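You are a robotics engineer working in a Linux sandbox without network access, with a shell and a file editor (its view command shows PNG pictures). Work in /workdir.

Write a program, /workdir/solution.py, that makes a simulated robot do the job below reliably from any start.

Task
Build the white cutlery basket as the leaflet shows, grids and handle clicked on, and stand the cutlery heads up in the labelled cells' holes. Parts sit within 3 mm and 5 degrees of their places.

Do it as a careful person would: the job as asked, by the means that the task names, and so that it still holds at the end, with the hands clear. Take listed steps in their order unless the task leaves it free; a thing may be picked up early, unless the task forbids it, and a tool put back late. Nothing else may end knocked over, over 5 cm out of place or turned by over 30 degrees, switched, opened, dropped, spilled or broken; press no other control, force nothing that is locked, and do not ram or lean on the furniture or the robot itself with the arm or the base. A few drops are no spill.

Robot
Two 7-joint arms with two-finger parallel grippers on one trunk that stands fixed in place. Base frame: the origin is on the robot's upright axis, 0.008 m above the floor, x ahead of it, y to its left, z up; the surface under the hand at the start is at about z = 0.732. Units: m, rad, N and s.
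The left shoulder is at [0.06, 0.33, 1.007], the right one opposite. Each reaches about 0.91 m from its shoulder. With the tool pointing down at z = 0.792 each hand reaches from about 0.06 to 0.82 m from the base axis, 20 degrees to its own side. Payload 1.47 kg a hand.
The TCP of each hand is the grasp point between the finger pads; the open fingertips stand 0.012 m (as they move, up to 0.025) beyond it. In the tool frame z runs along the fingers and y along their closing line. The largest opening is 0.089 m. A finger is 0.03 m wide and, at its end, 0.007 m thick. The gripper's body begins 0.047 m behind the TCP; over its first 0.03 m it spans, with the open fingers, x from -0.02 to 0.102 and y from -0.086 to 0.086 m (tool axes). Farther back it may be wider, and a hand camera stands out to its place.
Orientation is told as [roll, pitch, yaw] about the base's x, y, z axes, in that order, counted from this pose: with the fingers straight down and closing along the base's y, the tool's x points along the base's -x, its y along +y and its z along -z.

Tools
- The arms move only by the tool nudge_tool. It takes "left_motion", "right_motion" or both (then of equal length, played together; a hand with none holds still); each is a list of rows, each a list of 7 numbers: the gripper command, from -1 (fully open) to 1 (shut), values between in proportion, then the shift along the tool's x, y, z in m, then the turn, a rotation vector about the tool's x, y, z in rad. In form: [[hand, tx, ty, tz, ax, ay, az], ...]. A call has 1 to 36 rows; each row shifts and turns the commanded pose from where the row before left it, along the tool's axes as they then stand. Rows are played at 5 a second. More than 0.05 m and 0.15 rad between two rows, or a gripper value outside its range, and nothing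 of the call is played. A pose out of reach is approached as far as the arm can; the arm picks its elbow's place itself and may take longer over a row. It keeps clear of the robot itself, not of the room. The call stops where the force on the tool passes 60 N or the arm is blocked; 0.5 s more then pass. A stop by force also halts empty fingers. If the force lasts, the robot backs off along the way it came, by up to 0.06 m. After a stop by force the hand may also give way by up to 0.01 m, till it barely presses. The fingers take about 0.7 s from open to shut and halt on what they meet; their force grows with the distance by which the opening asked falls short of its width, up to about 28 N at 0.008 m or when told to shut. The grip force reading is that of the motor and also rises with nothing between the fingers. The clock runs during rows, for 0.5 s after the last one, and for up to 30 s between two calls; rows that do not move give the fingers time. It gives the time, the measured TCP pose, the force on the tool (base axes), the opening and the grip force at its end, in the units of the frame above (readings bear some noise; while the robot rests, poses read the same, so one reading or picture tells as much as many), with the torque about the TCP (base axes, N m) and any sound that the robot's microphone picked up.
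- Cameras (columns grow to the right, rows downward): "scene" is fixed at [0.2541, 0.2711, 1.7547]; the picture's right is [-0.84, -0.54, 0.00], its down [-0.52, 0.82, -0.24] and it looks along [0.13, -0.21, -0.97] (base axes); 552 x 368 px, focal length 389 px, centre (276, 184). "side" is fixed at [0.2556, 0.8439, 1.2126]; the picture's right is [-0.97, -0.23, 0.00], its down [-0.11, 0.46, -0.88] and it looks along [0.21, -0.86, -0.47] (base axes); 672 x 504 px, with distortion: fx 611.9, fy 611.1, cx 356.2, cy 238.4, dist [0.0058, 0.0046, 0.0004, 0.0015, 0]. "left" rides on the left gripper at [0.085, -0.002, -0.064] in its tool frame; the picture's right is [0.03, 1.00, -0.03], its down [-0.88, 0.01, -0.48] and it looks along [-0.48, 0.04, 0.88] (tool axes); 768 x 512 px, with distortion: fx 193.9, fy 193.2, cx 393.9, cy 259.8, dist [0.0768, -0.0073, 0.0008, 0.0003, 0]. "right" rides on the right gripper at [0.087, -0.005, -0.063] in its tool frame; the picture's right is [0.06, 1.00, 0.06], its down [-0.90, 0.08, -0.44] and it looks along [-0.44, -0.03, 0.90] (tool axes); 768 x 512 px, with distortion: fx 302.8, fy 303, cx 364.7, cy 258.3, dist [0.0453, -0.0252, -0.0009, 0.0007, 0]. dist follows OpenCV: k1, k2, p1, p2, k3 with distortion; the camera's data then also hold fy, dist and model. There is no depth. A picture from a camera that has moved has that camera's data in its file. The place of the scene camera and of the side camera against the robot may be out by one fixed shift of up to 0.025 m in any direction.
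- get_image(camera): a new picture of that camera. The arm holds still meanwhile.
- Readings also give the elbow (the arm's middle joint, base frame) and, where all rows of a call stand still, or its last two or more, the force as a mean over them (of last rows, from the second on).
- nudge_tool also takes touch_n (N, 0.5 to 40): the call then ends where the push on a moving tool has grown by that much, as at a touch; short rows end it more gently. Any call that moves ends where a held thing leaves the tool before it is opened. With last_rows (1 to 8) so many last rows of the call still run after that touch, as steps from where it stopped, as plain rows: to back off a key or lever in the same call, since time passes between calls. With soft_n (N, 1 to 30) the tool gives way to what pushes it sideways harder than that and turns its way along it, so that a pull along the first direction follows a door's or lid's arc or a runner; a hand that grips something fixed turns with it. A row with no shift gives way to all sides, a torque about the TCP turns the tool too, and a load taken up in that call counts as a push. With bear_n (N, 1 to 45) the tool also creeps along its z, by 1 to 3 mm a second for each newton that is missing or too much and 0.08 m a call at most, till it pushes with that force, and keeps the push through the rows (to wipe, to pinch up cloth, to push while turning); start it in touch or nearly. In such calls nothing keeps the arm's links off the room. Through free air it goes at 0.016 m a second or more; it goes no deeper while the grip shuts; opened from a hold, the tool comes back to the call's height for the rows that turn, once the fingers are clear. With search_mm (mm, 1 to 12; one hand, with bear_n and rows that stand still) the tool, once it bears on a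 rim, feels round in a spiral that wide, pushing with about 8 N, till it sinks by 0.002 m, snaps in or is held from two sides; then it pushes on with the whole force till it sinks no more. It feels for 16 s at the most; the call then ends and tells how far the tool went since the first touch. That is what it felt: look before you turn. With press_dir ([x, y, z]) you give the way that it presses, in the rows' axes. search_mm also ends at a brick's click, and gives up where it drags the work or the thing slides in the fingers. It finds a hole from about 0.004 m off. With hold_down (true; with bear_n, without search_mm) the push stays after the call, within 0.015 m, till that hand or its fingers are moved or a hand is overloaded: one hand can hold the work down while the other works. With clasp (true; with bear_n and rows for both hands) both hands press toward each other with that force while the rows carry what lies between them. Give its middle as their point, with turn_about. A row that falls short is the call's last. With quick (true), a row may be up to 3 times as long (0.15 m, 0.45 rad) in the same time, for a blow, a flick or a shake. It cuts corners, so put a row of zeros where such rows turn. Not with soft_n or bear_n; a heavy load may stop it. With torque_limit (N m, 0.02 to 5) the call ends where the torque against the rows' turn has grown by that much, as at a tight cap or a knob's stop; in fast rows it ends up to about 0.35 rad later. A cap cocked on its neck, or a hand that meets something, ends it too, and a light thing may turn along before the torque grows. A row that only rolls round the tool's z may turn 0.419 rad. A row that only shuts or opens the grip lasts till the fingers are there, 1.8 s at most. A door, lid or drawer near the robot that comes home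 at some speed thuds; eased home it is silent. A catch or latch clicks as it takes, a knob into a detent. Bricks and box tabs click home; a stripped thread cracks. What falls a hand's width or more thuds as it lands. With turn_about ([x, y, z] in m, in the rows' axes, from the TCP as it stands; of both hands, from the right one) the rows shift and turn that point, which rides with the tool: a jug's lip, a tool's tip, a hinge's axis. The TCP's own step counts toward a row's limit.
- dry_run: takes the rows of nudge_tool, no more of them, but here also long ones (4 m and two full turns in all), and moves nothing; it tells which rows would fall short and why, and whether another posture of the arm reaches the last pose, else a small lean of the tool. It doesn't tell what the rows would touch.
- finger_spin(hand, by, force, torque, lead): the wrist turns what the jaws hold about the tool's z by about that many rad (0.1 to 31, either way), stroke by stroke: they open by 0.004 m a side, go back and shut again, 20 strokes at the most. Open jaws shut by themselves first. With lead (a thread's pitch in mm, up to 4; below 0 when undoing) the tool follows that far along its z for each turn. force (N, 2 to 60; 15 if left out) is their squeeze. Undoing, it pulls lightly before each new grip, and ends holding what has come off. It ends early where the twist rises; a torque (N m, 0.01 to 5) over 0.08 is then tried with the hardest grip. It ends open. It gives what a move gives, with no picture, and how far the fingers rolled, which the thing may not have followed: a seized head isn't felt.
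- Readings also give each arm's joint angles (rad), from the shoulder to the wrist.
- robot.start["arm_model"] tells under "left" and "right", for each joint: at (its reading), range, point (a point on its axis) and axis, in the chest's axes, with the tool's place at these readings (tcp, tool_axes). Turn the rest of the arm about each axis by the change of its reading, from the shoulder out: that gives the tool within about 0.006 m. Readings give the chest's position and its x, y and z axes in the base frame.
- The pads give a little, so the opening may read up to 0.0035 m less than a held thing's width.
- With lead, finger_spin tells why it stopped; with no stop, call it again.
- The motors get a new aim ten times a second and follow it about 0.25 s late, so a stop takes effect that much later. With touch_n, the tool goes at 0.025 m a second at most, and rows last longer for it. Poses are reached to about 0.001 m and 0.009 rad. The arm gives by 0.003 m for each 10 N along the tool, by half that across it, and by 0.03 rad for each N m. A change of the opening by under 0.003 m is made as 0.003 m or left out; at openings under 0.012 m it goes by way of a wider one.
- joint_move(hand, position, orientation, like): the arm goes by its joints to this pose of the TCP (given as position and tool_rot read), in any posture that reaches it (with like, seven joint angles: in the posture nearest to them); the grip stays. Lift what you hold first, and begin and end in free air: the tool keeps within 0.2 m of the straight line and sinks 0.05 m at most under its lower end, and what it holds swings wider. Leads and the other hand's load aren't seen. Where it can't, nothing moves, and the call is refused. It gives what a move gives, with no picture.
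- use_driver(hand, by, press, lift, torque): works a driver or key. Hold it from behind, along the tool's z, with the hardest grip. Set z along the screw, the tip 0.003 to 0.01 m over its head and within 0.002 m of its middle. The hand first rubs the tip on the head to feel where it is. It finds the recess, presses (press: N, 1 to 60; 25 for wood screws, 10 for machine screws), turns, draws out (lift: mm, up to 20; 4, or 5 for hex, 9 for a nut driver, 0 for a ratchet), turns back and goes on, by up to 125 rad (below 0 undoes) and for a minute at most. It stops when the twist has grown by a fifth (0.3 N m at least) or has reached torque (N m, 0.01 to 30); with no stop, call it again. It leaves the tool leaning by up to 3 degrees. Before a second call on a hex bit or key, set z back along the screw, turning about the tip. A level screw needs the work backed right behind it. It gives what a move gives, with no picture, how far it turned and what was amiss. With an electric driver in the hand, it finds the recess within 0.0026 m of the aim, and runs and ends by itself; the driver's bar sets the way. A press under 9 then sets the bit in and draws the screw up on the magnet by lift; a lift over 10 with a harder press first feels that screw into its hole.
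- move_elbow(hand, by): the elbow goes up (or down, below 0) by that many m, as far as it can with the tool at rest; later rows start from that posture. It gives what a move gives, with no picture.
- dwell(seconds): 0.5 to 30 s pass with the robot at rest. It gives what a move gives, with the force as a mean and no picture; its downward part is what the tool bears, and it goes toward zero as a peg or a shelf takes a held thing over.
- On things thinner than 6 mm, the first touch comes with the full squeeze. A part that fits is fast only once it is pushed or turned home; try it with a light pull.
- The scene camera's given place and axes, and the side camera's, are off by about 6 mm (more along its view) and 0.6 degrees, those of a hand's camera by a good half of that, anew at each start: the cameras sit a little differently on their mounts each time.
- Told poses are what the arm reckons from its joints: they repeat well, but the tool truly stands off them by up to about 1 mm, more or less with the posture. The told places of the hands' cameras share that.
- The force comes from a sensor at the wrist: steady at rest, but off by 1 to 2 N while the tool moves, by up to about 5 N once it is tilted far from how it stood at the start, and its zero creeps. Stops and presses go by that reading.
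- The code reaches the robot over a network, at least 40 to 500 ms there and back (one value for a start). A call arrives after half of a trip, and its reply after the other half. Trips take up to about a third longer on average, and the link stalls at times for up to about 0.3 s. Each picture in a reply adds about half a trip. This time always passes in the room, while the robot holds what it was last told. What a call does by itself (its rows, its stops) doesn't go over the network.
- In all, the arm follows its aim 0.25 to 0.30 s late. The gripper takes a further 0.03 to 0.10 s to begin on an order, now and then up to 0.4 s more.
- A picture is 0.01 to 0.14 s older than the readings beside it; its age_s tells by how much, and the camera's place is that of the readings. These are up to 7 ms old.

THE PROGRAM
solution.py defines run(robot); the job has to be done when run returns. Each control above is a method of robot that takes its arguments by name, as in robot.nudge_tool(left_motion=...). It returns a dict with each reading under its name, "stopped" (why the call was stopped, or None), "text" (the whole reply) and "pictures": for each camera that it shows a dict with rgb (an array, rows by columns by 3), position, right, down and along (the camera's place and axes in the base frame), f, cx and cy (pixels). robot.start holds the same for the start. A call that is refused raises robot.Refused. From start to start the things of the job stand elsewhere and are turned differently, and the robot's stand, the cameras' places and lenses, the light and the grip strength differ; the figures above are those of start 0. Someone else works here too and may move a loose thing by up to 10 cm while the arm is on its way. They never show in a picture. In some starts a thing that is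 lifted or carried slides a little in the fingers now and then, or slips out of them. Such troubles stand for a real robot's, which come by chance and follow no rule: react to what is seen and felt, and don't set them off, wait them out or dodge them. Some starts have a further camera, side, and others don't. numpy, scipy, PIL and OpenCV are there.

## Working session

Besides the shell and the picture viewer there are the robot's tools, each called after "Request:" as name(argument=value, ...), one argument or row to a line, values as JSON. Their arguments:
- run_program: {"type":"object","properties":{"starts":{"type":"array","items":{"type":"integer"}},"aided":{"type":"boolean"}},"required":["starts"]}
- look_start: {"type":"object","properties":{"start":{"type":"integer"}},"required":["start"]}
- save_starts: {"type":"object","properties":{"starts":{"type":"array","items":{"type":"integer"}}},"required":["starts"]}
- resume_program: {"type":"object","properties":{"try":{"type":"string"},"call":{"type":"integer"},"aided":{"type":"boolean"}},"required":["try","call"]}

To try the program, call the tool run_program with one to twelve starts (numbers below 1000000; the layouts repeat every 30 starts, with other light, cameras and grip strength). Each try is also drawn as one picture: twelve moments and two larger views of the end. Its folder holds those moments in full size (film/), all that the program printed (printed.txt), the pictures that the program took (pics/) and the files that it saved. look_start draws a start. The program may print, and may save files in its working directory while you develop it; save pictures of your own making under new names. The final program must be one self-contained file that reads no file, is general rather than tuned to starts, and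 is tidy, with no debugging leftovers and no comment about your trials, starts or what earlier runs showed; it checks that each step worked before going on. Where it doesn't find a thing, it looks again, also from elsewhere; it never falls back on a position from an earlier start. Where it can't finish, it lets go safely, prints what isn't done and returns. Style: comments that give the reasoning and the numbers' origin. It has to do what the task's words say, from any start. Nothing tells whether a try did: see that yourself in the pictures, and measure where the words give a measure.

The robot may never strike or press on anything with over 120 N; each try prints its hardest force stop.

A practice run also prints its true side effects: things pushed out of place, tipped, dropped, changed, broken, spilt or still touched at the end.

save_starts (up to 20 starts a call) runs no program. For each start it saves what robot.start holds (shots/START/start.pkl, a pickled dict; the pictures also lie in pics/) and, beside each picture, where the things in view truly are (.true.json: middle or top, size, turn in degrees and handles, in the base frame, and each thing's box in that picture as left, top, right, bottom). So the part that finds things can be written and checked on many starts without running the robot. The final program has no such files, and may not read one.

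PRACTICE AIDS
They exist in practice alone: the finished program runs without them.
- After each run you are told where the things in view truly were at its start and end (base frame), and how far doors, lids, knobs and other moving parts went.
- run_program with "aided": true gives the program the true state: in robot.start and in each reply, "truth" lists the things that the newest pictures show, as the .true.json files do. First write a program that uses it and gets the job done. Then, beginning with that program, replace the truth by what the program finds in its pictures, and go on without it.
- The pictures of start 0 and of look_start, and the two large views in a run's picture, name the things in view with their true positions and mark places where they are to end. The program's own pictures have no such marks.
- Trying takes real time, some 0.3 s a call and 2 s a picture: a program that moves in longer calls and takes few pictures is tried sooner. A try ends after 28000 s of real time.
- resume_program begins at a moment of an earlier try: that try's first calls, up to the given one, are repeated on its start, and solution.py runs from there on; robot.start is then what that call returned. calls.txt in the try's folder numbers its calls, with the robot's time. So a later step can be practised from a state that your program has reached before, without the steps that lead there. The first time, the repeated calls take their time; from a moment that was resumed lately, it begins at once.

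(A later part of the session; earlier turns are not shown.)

View /workdir/v/side0.png

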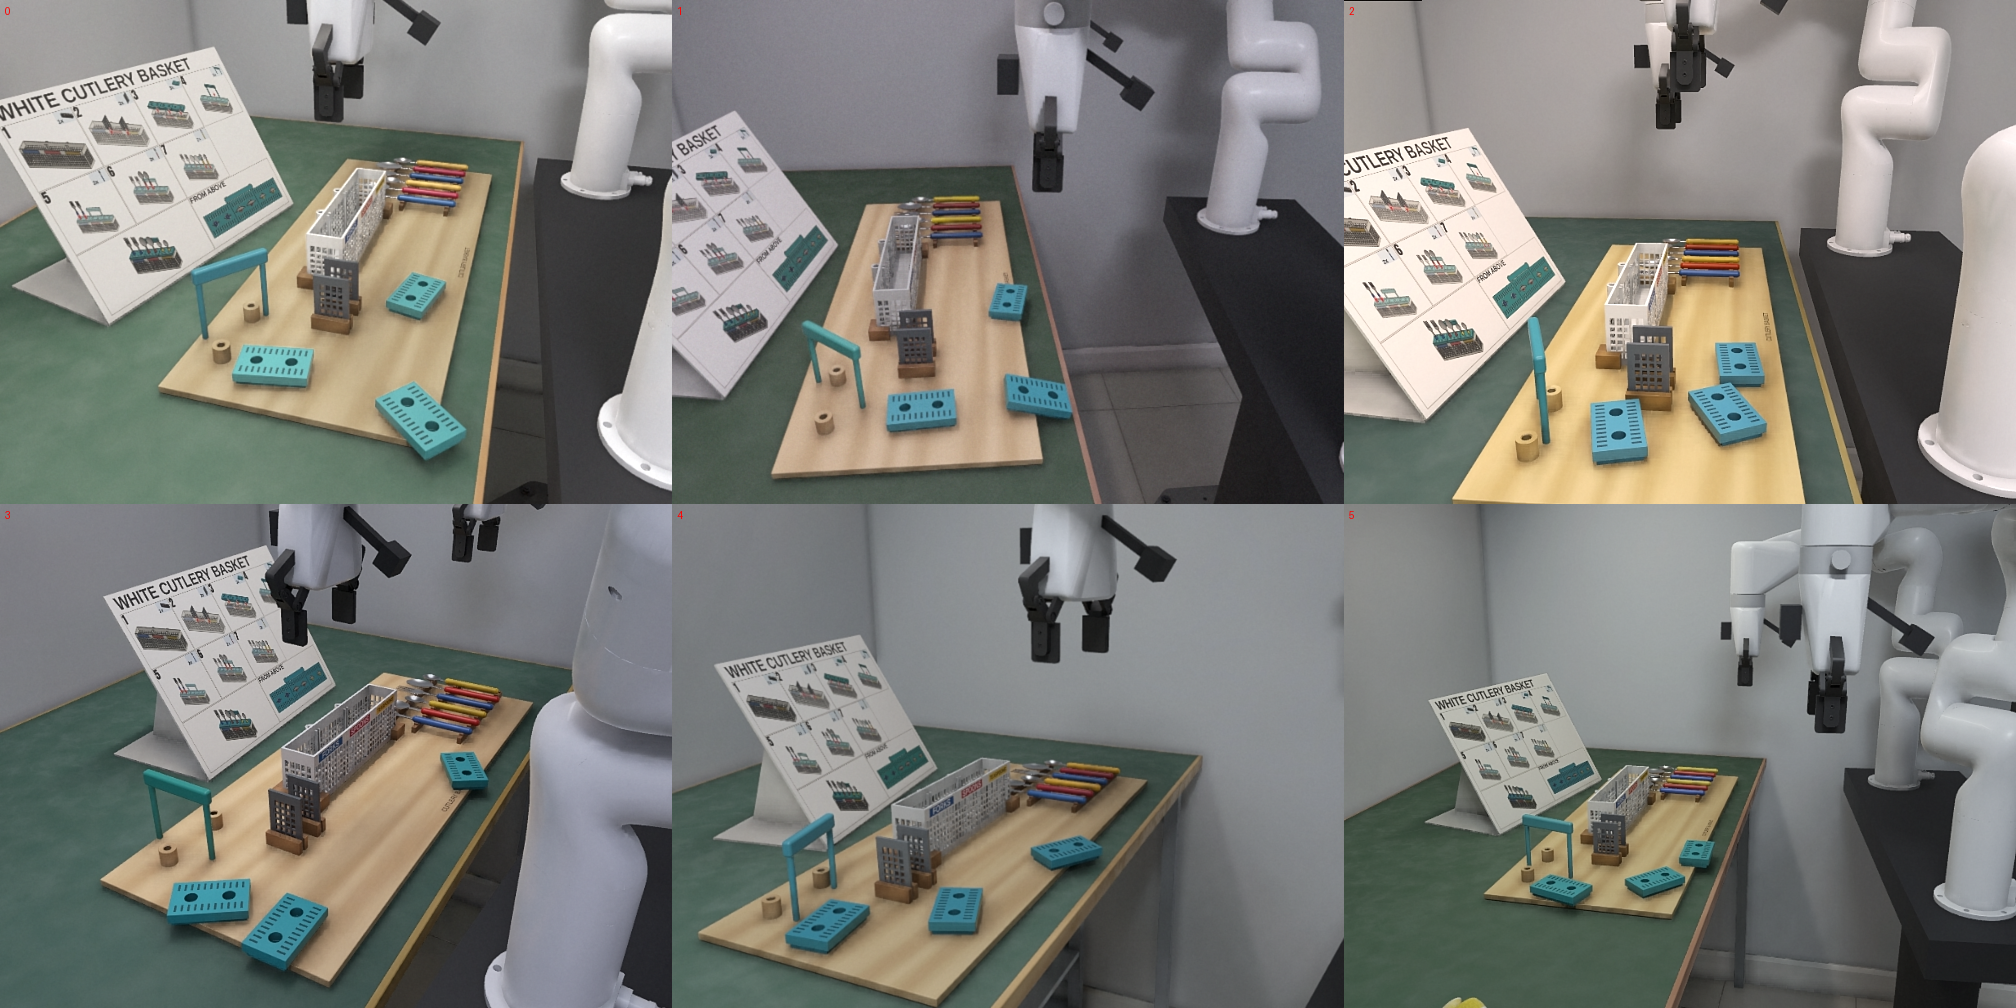

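View /workdir/v/side1.png

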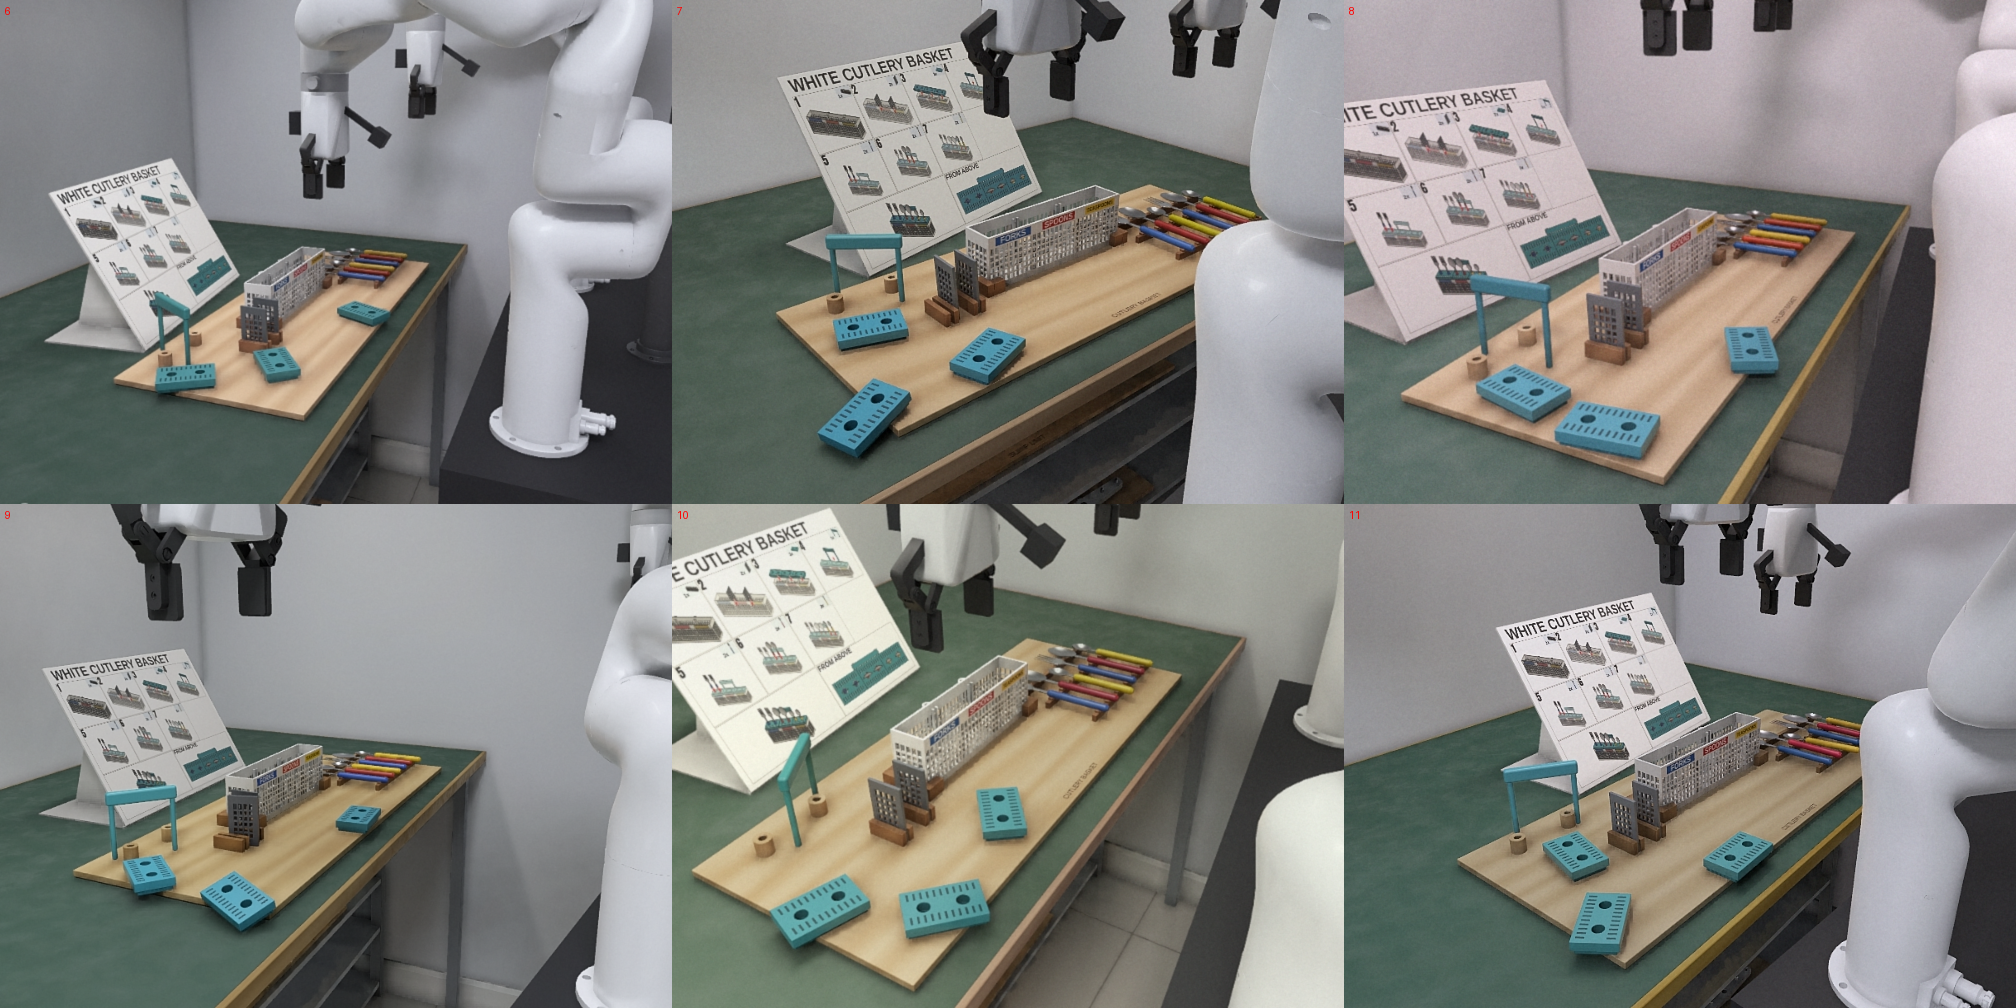

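View /workdir/v/side2.png

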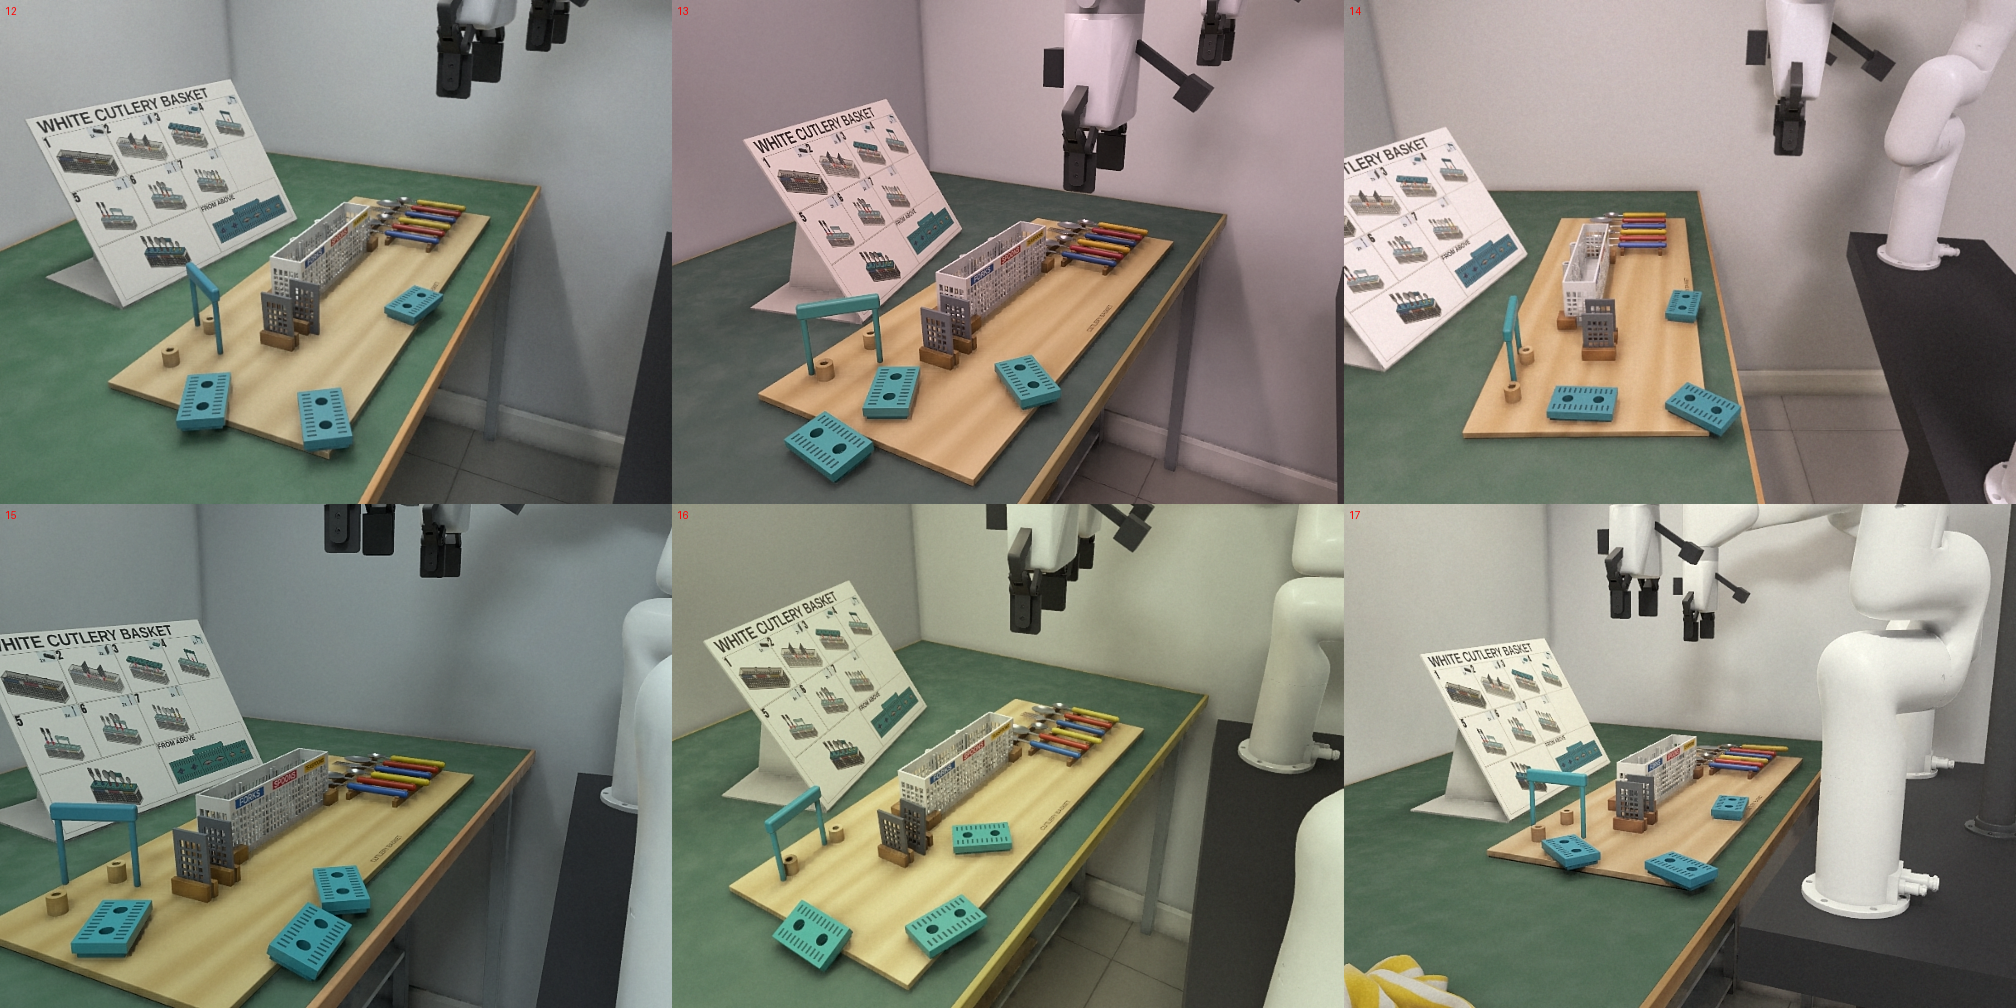

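View /workdir/v/side3.png

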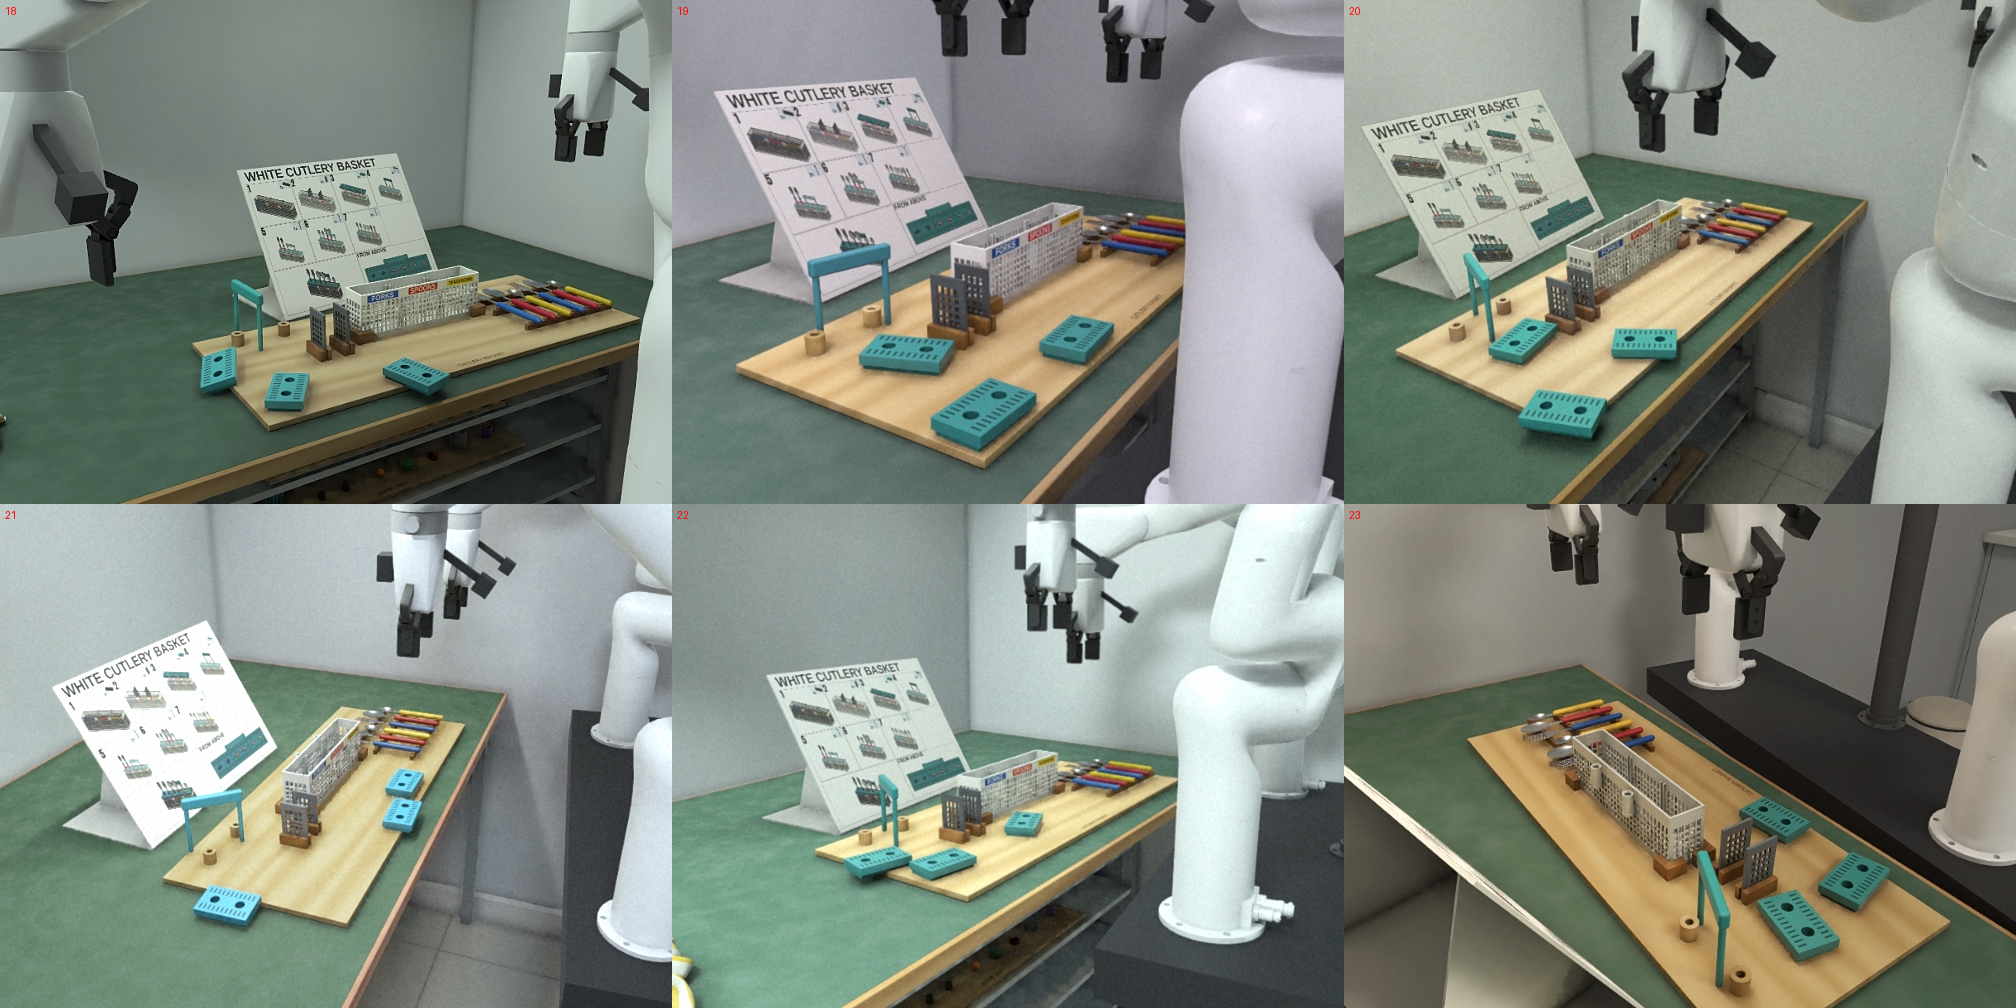

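View /workdir/v/side4.png

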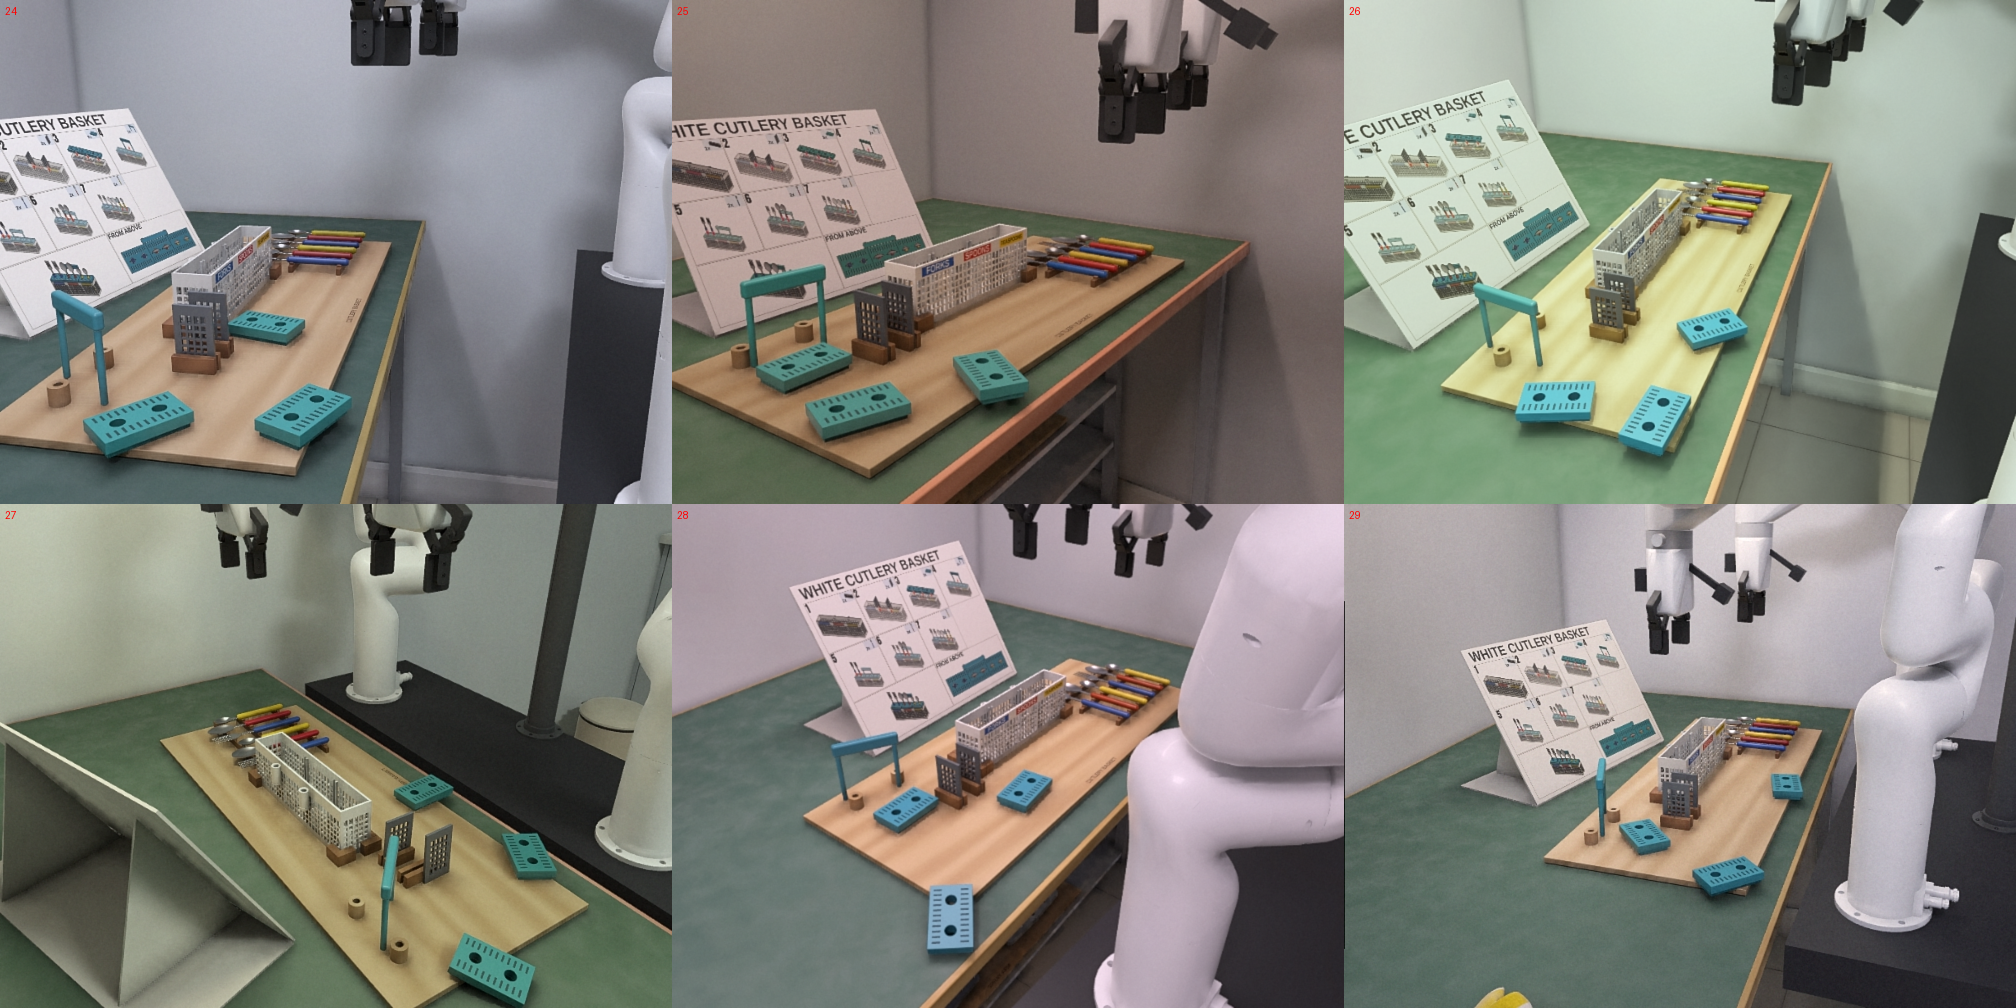

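```bash
cd /workdir; mkdir -p dev; cat > dev/lib0.py <<'E'
import numpy as np, pickle, time
from scipy.spatial.transform import Rotation as Rot
R0=np.diag([-1.,1.,-1.])
def rpy(r=0,p=0,y=0): return Rot.from_euler('xyz',[r,p,y]).as_matrix()@R0
def torpy(R): return Rot.from_matrix(R@R0).as_euler('xyz')
def grip_cmd(gap): return float(np.clip(1-2*gap/0.089,-1,1))
class Arm:
    def __init__(s,robot,name):
        s.r=robot; s.n=name; s.g=-1.; s.upd(robot.start)
        s.g=grip_cmd(s.gap) if s.gf<5 else 1.
    def upd(s,o):
        s.o=o
        if s.n+'_position' in o:
            s.p=np.array(o[s.n+'_position']); s.R=rpy(*o[s.n+'_tool_rot']); s.F=np.array(o[s.n+'_ft_force']); s.gap=o[s.n+'_finger_gap']; s.gf=o[s.n+'_gripper_force']; s.M=np.array(o[s.n+'_moment'])
        return o
    def rows(s,way,step=0.04,turn=0.13):
        p,R=s.p,s.R; rows=[]
        for q,Q in way:
            q=np.array(q,float); Q=R if Q is None else Q
            rv=Rot.from_matrix(R.T@Q).as_rotvec()
            n=max(1,int(np.ceil(max(np.linalg.norm(q-p)/step,np.linalg.norm(rv)/turn))))
            for i in range(n):
                rows.append([s.g,*(R.T@(q-p)/n),*(rv/n)]); R=R@Rot.from_rotvec(rv/n).as_matrix()
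            p=q
        return [[float(x) for x in r] for r in rows]
    def play(s,rows,**k):
        for i in range(0,len(rows),36):
            o=s.upd(s.r.nudge_tool(**{s.n+'_motion':rows[i:i+36]},**k))
            if o['stopped']: break
        return o
    def go(s,p,R=None,step=0.04,turn=0.13,**k):
        o=s.play(s.rows([(p,R)],step,turn),**k)
        s.say('go',np.round(p,4))
        return o
    def say(s,*a):
        o=s.o
        print(s.n,*a,'t',o['clock'],'p',s.p,'rpy',o[s.n+'_tool_rot'],'F',s.F,'M',s.M,'gap',s.gap,s.gf,o['stopped'],{k:v for k,v in o.items() if not k.startswith(('left_','right_','chest')) and k not in('text','pictures','truth','clock','stopped','arm_model')})
    def grip(s,gap):
        s.g=grip_cmd(gap); o=s.play([[s.g,0,0,0,0,0,0]]); s.say('grip',gap); return o
    def look(s): return s.r.get_image(camera=s.n)
def truth(o,name): return [t for t in o['truth'] if name in t['name']]
E
cat > dev/e1.py <<'E'
def run(robot):
    print(robot.start['truth'])
    L=Arm(robot,'left'); Rr=Arm(robot,'right')
    t=time.time()
    o=L.go([0.45,0.35,1.05],rpy()); print(o['text'],o.keys(),o['pictures'].keys(),time.time()-t)
    t=time.time();o=L.look(); print(o['text'],o.keys(),time.time()-t)
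    Rr.go([0.50,0.02,0.95],rpy()); Rr.look()
    Rr.go([0.545,0.02,0.87],rpy()); Rr.look()
    Rr.go([0.545,0.06,0.85],rpy()); Rr.look()
    Rr.go([0.47,0.06,0.86],rpy()); Rr.look()
    Rr.go([0.47,-0.02,0.86],rpy()); Rr.look()
    Rr.go([0.43,-0.22,0.90],rpy()); Rr.look()
    Rr.go([0.43,-0.22,0.81],rpy()); Rr.look()
    Rr.go([0.43,-0.1,1.0],rpy());
    Rr.go([0.55,0.10,0.98],rpy(0,-0.6,-0.26)); Rr.look()
    Rr.go([0.38,0.15,0.95],rpy(0,0,0));
    Rr.go([0.36,0.14,0.82],rpy(0,0,0)); Rr.look()
    Rr.go([0.40,0.15,0.90],rpy(0,0,1.2)); Rr.look()
    Rr.go([0.45,0.22,0.90],rpy(0,0,0.5)); Rr.look()
    for g in [0.06,0.04,0.02,0.01,0.0]:
        Rr.grip(g); Rr.look()
    print(robot.dry_run(right_motion=[[1,0,0,-0.1,0,0,0],[1,0,0,0,0,-1.5,0]])['text'])
E
cat dev/lib0.py dev/e1.py > solution.py
```

```text
(no output)
```

Request:
run_program(
  starts=[0],
  aided=true,
)

```text
start 0: the program ran to its end; ended at 37 s after 37 calls; force stops 0; side effects: none; picture: runs/003_start0/film.png
truly, at the start (base frame, m): grey divider middle [0.427, 0.234, 0.781], turned -92.0 degrees; grey divider middle [0.425, 0.191, 0.781], turned -92.0 degrees; blue fork middle [0.399, -0.142, 0.76], turned -92.0 degrees; blue fork middle [0.395, -0.249, 0.76], turned -92.0 degrees; red spoon middle [0.391, -0.285, 0.76], turned -92.0 degrees; red spoon middle [0.396, -0.178, 0.76], turned -92.0 degrees; yellow teaspoon middle [0.38, -0.213, 0.76], turned -92.0 degrees; yellow teaspoon middle [0.375, -0.32, 0.76], turned -92.0 degrees; teal grid middle [0.298, 0.371, 0.752], turned 136.0 degrees; teal grid middle [0.334, 0.148, 0.752], turned 74.0 degrees; teal grid middle [0.467, 0.33, 0.752], turned 8.0 degrees; teal handle middle [0.543, 0.259, 0.792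], turned 50.0 degrees; white cutlery basket middle [0.463, 0.02, 0.783], turned -92.0 degrees; cutlery basket board middle [0.418, 0.021, 0.748], turned -92.0 degrees; basket leaflet middle [0.744, 0.058, 0.865], turned -105.0 degrees
truly, at the end (base frame, m): grey divider middle [0.427, 0.234, 0.781], turned -92.0 degrees; grey divider middle [0.425, 0.191, 0.781], turned -92.0 degrees; blue fork middle [0.399, -0.142, 0.76], turned -92.0 degrees; blue fork middle [0.395, -0.249, 0.76], turned -92.0 degrees; red spoon middle [0.391, -0.285, 0.76], turned -92.0 degrees; red spoon middle [0.396, -0.178, 0.76], turned -92.0 degrees; yellow teaspoon middle [0.38, -0.213, 0.76], turned -92.0 degrees; yellow teaspoon middle [0.375, -0.32, 0.76], turned -92.0 degrees; teal grid middle [0.298, 0.371, 0.752], turned 136.0 degrees; teal grid middle [0.334, 0.148, 0.752], turned 74.0 degrees; teal grid middle [0.467, 0.33, 0.752], turned 8.0 degrees; teal handle middle [0.543, 0.259, 0.792], turned 50.0 degrees; white cutlery basket middle [0.463, 0.02, 0.783], turned -92.0 degrees; cutlery basket board middle [0.418, 0.021, 0.748], turned -92.0 degrees; basket leaflet middle [0.744, 0.058, 0.865], turned -105.0 degrees
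499 0.9496] rpy [-0.005, -0.003, 0.002] F [ 0.1 -0.4 -0.2] M [0.06 0.01 0.  ] gap 0.0887 0.1 None {"right joints allow a turn about the tool's z of": [5.76, -0.698], 'hardest press of base, trunk or arm so far': '67 N', 'stops so far': 2}
right go [0.36 0.14 0.82] t 27.1 p [0.3591 0.1411 0.8205] rpy [0.002, 0.004, 0.0] F [-0.1  0.  -0.1] M [ 0.   -0.01  0.  ] gap 0.0887 0.1 None {"right joints allow a turn about the tool's z of": [5.934, -0.698], 'hardest press of base, trunk or arm so far': '67 N', 'stops so far': 2}
right go [0.4  0.15 0.9 ] t 29.9 p [0.4007 0.1496 0.9008] rpy [-0.004, -0.003, 1.197] F [-0.1 -0.3 -0.2] M [ 0.02 -0.01  0.  ] gap 0.0887 0.1 None {"right joints allow a turn about the tool's z of": [6.283, -0.175], 'hardest press of base, trunk or arm so far': '67 N', 'stops so far': 2}
right go [0.45 0.22 0.9 ] t 31.8 p [0.4486 0.2205 0.8993] rpy [0.002, 0.009, 0.504] F [-0.1 -0.1 -0.2] M [ 0.03 -0.03  0.  ] gap 0.0887 0.0 None {"right joints allow a turn about the tool's z of": [5.934, -0.698], 'hardest press of base, trunk or arm so far': '67 N', 'stops so far': 2}
right grip 0.06 t 32.9 p [0.4487 0.2204 0.8989] rpy [0.002, 0.007, 0.504] F [ 0.  -0.3 -0.3] M [ 0.04 -0.01  0.  ] gap 0.06 0.1 None {"right joints allow a turn about the tool's z of": [5.934, -0.698], 'hardest press of base, trunk or arm so far': '67 N', 'stops so far': 2}
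right grip 0.04 t 34.0 p [0.4487 0.2204 0.899 ] rpy [0.002, 0.007, 0.504] F [-0.1 -0.2 -0.2] M [ 0.03 -0.01  0.  ] gap 0.0399 0.0 None {"right joints allow a turn about the tool's z of": [5.934, -0.698], 'hardest press of base, trunk or arm so far': '67 N', 'stops so far': 2}
right grip 0.02 t 35.1 p [0.4487 0.2204 0.8989] rpy [0.002, 0.007, 0.504] F [-0.1 -0.3 -0.2] M [ 0.04 -0.01  0.  ] gap 0.0201 0.1 None {"right joints allow a turn about the tool's z of": [5.934, -0.698], 'hardest press of base, trunk or arm so far': '67 N', 'stops so far': 2}
right grip 0.01 t 36.2 p [0.4487 0.2204 0.8989] rpy [0.002, 0.007, 0.504] F [-0.1 -0.3 -0.2] M [ 0.05 -0.02  0.  ] gap 0.01 0.0 None {"right joints allow a turn about the tool's z of": [5.934, -0.698], 'hardest press of base, trunk or arm so far': '67 N', 'stops so far': 2}
right grip 0.0 t 37.3 p [0.4487 0.2204 0.8989] rpy [0.002, 0.007, 0.504] F [ 0.  -0.2 -0.2] M [ 0.03 -0.01  0.  ] gap 0.0 22.5 None {"right joints allow a turn about the tool's z of": [5.934, -0.698], 'hardest press of base, trunk or arm so far': '67 N', 'stops so far': 2}
every row is in reach
```

```bash
cd /workdir; ls runs runs/003_start0 runs/003_start0/pics | head -60; tail -n +2 runs/003_start0/printed.txt | head -70 | cut -c1-420; cat runs/003_start0/calls.txt | head -8
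```

```text
runs:
003_start0

runs/003_start0:
calls.txt
film
film.png
pics
printed.txt
solution.py

runs/003_start0/pics:
000_left.json
000_left.png
000_right.json
000_right.png
000_scene.json
000_scene.png
000_side.json
000_side.png
002_left.json
002_left.png
005_right.json
005_right.png
007_right.json
007_right.png
009_right.json
009_right.png
011_right.json
011_right.png
014_right.json
014_right.png
016_right.json
016_right.png
018_right.json
018_right.png
022_right.json
022_right.png
026_right.json
026_right.png
028_right.json
028_right.png
031_right.json
031_right.png
033_right.json
033_right.png
035_right.json
035_right.png
038_right.json
038_right.png
040_right.json
040_right.png
042_right.json
042_right.png
left go [0.45 0.35 1.05] t 2.4 p [0.4508 0.3492 1.0498] rpy [0.002, 0.002, -0.002] F [ 0.1 -0.2  0.2] M [0.03 0.02 0.  ] gap 0.0887 0.1 None {"left joints allow a turn about the tool's z of": [0.873, -6.283]}
clock: 2.4
left_position: [0.4508, 0.3492, 1.0498]
left_tool_rot: [0.002, 0.002, -0.002]
left_ft_force: [0.1, -0.2, 0.2]
left_moment: [0.03, 0.02, 0.0]
left_finger_gap: 0.0887
left_gripper_force: 0.1
left_joint angles: [0.686, -0.377, -0.616, 2.101, -0.22, 1.36, -2.993]
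left_elbow: [0.0272, 0.397, 1.295]
right_position: [0.5164, -0.2931, 1.0282]
right_tool_rot: [-0.004, 0.0, 0.0]
right_ft_force: [0.1, -0.1, 0.0]
right_moment: [0.01, 0.01, 0.0]
right_finger_gap: 0.0887
right_gripper_force: 0.1
right_joint angles: [1.665, -0.515, -1.312, 1.916, -0.508, 1.396, -2.656]
right_elbow: [0.1229, -0.4571, 1.2691]
left joints allow a turn about the tool's z of: [0.873, -6.283]
chest position: [-0.0001, -0.0001, 1.0071]
chest axes: [[1.0, 0.0, 0.0], [0.0, 1.0, 0.0], [0.0, 0.0, 1.0]] dict_keys(['stopped', 'text', 'clock', 'left_position', 'left_tool_rot', 'left_ft_force', 'left_moment', 'left_finger_gap', 'left_gripper_force', 'left_joint angles', 'left_elbow', 'right_position', 'right_tool_rot', 'right_ft_force', 'right_moment', 'right_finger_gap', 'right_gripper_force', 'right_joint angles', 'right_elbow', "left joints allow a turn
taken dict_keys(['stopped', 'text', 'taken', 'truth', 'pictures']) 0.702373743057251
right go [0.5  0.02 0.95] t 5.7 p [0.501  0.0187 0.9506] rpy [-0.004, 0.0, 0.0] F [-0.1 -0.1 -0.2] M [ 0.02 -0.01  0.  ] gap 0.0887 0.1 None {"right joints allow a turn about the tool's z of": [5.236, -1.222]}
right go [0.545 0.02  0.87 ] t 7.7 p [0.5437 0.0217 0.8698] rpy [0.005, 0.002, 0.002] F [ 0.  -0.2  0. ] M [0.04 0.01 0.  ] gap 0.0887 0.0 None {"right joints allow a turn about the tool's z of": [5.061, -1.047]}
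right go [0.545 0.06  0.85 ] t 8.8 p [0.5458 0.0606 0.8515] rpy [0.002, -0.002, 0.002] F [0.1 0.3 0.7] M [-0.01 -0.01  0.  ] gap 0.0887 0.0 None {"right joints allow a turn about the tool's z of": [4.887, -1.047]}
right go [0.47 0.06 0.86] t 9.9 p [0.4699 0.0587 0.8591] rpy [0.0, -0.004, -0.005] F [ 0.2 -0.3 -0.4] M [ 0.02  0.01 -0.02] gap 0.0887 0.1 None {"right joints allow a turn about the tool's z of": [4.887, -1.396]}
right go [ 0.47 -0.02  0.86] t 11.8 p [ 0.4703 -0.0182  0.8592] rpy [-0.004, 0.002, -0.003] F [-0.1  0.  -0.2] M [ 0.   -0.01  0.  ] gap 0.0887 0.1 None {"right joints allow a turn about the tool's z of": [5.236, -1.222]}
right go [ 0.43 -0.22  0.9 ] t 14.6 p [ 0.4353 -0.1893  0.8946] rpy [0.003, -0.003, 0.014] F [0. 0. 0.] M [ 0.   -0.01  0.  ] gap 0.0887 0.0 stopped in row 6 (right hand): the arm was blocked (forearm on something outside); the commanded pose is now the measured one {"right joints allow a turn about the tool's z of": [5.76, -1.047], 'the right forearm leant on something, up to 33 N': '', 'stops so far': 1, 'stopped i
right go [ 0.43 -0.22  0.81] t 16.4 p [ 0.4317 -0.1962  0.8531] rpy [0.004, -0.012, 0.026] F [-0.1 -0.3 -0.3] M [ 0.03 -0.01  0.  ] gap 0.0887 0.0 stopped in row 3 (right hand): the arm was blocked (forearm on something outside); the commanded pose is now the measured one {"right joints allow a turn about the tool's z of": [5.76, -1.047], 'the right forearm leant on something, up to 67 N': '', 'hardest press of base,
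right go [ 0.43 -0.1   1.  ] t 19.2 p [ 0.4296 -0.1016  1.0001] rpy [0.0, -0.002, 0.0] F [-0.1 -0.1 -0.1] M [ 0.01 -0.01  0.  ] gap 0.0887 0.1 None {"right joints allow a turn about the tool's z of": [5.585, -1.222], 'the right forearm leant on something, up to 25 N': '', 'hardest press of base, trunk or arm so far': '67 N', 'stops so far': 2}
right go [0.55 0.1  0.98] t 22.3 p [0.5501 0.0997 0.9801] rpy [0.005, -0.597, -0.263] F [ 0.2  0.1 -0.5] M [-0.02  0.   -0.02] gap 0.0887 0.0 None {"right joints allow a turn about the tool's z of": [5.585, -1.222], 'hardest press of base, trunk or arm so far': '67 N', 'stops so far': 2}
right go [0.38 0.15 0.95] t 24.9 p [0.3798 0.1499 0.9496] rpy [-0.005, -0.003, 0.002] F [ 0.1 -0.4 -0.2] M [0.06 0.01 0.  ] gap 0.0887 0.1 None {"right joints allow a turn about the tool's z of": [5.76, -0.698], 'hardest press of base, trunk or arm so far': '67 N', 'stops so far': 2}
right go [0.36 0.14 0.82] t 27.1 p [0.3591 0.1411 0.8205] rpy [0.002, 0.004, 0.0] F [-0.1  0.  -0.1] M [ 0.   -0.01  0.  ] gap 0.0887 0.1 None {"right joints allow a turn about the tool's z of": [5.934, -0.698], 'hardest press of base, trunk or arm so far': '67 N', 'stops so far': 2}
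right go [0.4  0.15 0.9 ] t 29.9 p [0.4007 0.1496 0.9008] rpy [-0.004, -0.003, 1.197] F [-0.1 -0.3 -0.2] M [ 0.02 -0.01  0.  ] gap 0.0887 0.1 None {"right joints allow a turn about the tool's z of": [6.283, -0.175], 'hardest press of base, trunk or arm so far': '67 N', 'stops so far': 2}
right go [0.45 0.22 0.9 ] t 31.8 p [0.4486 0.2205 0.8993] rpy [0.002, 0.009, 0.504] F [-0.1 -0.1 -0.2] M [ 0.03 -0.03  0.  ] gap 0.0887 0.0 None {"right joints allow a turn about the tool's z of": [5.934, -0.698], 'hardest press of base, trunk or arm so far': '67 N', 'stops so far': 2}
right grip 0.06 t 32.9 p [0.4487 0.2204 0.8989] rpy [0.002, 0.007, 0.504] F [ 0.  -0.3 -0.3] M [ 0.04 -0.01  0.  ] gap 0.06 0.1 None {"right joints allow a turn about the tool's z of": [5.934, -0.698], 'hardest press of base, trunk or arm so far': '67 N', 'stops so far': 2}
right grip 0.04 t 34.0 p [0.4487 0.2204 0.899 ] rpy [0.002, 0.007, 0.504] F [-0.1 -0.2 -0.2] M [ 0.03 -0.01  0.  ] gap 0.0399 0.0 None {"right joints allow a turn about the tool's z of": [5.934, -0.698], 'hardest press of base, trunk or arm so far': '67 N', 'stops so far': 2}
right grip 0.02 t 35.1 p [0.4487 0.2204 0.8989] rpy [0.002, 0.007, 0.504] F [-0.1 -0.3 -0.2] M [ 0.04 -0.01  0.  ] gap 0.0201 0.1 None {"right joints allow a turn about the tool's z of": [5.934, -0.698], 'hardest press of base, trunk or arm so far': '67 N', 'stops so far': 2}
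right grip 0.01 t 36.2 p [0.4487 0.2204 0.8989] rpy [0.002, 0.007, 0.504] F [-0.1 -0.3 -0.2] M [ 0.05 -0.02  0.  ] gap 0.01 0.0 None {"right joints allow a turn about the tool's z of": [5.934, -0.698], 'hardest press of base, trunk or arm so far': '67 N', 'stops so far': 2}
right grip 0.0 t 37.3 p [0.4487 0.2204 0.8989] rpy [0.002, 0.007, 0.504] F [ 0.  -0.2 -0.2] M [ 0.03 -0.01  0.  ] gap 0.0 22.5 None {"right joints allow a turn about the tool's z of": [5.934, -0.698], 'hardest press of base, trunk or arm so far': '67 N', 'stops so far': 2}
every row is in reach
1 2.4 s nudge_tool
2 2.5 s get_image
3 5.7 s nudge_tool
4 5.7 s get_image
5 7.7 s nudge_tool
6 7.8 s get_image
7 8.8 s nudge_tool
8 8.9 s get_image
```

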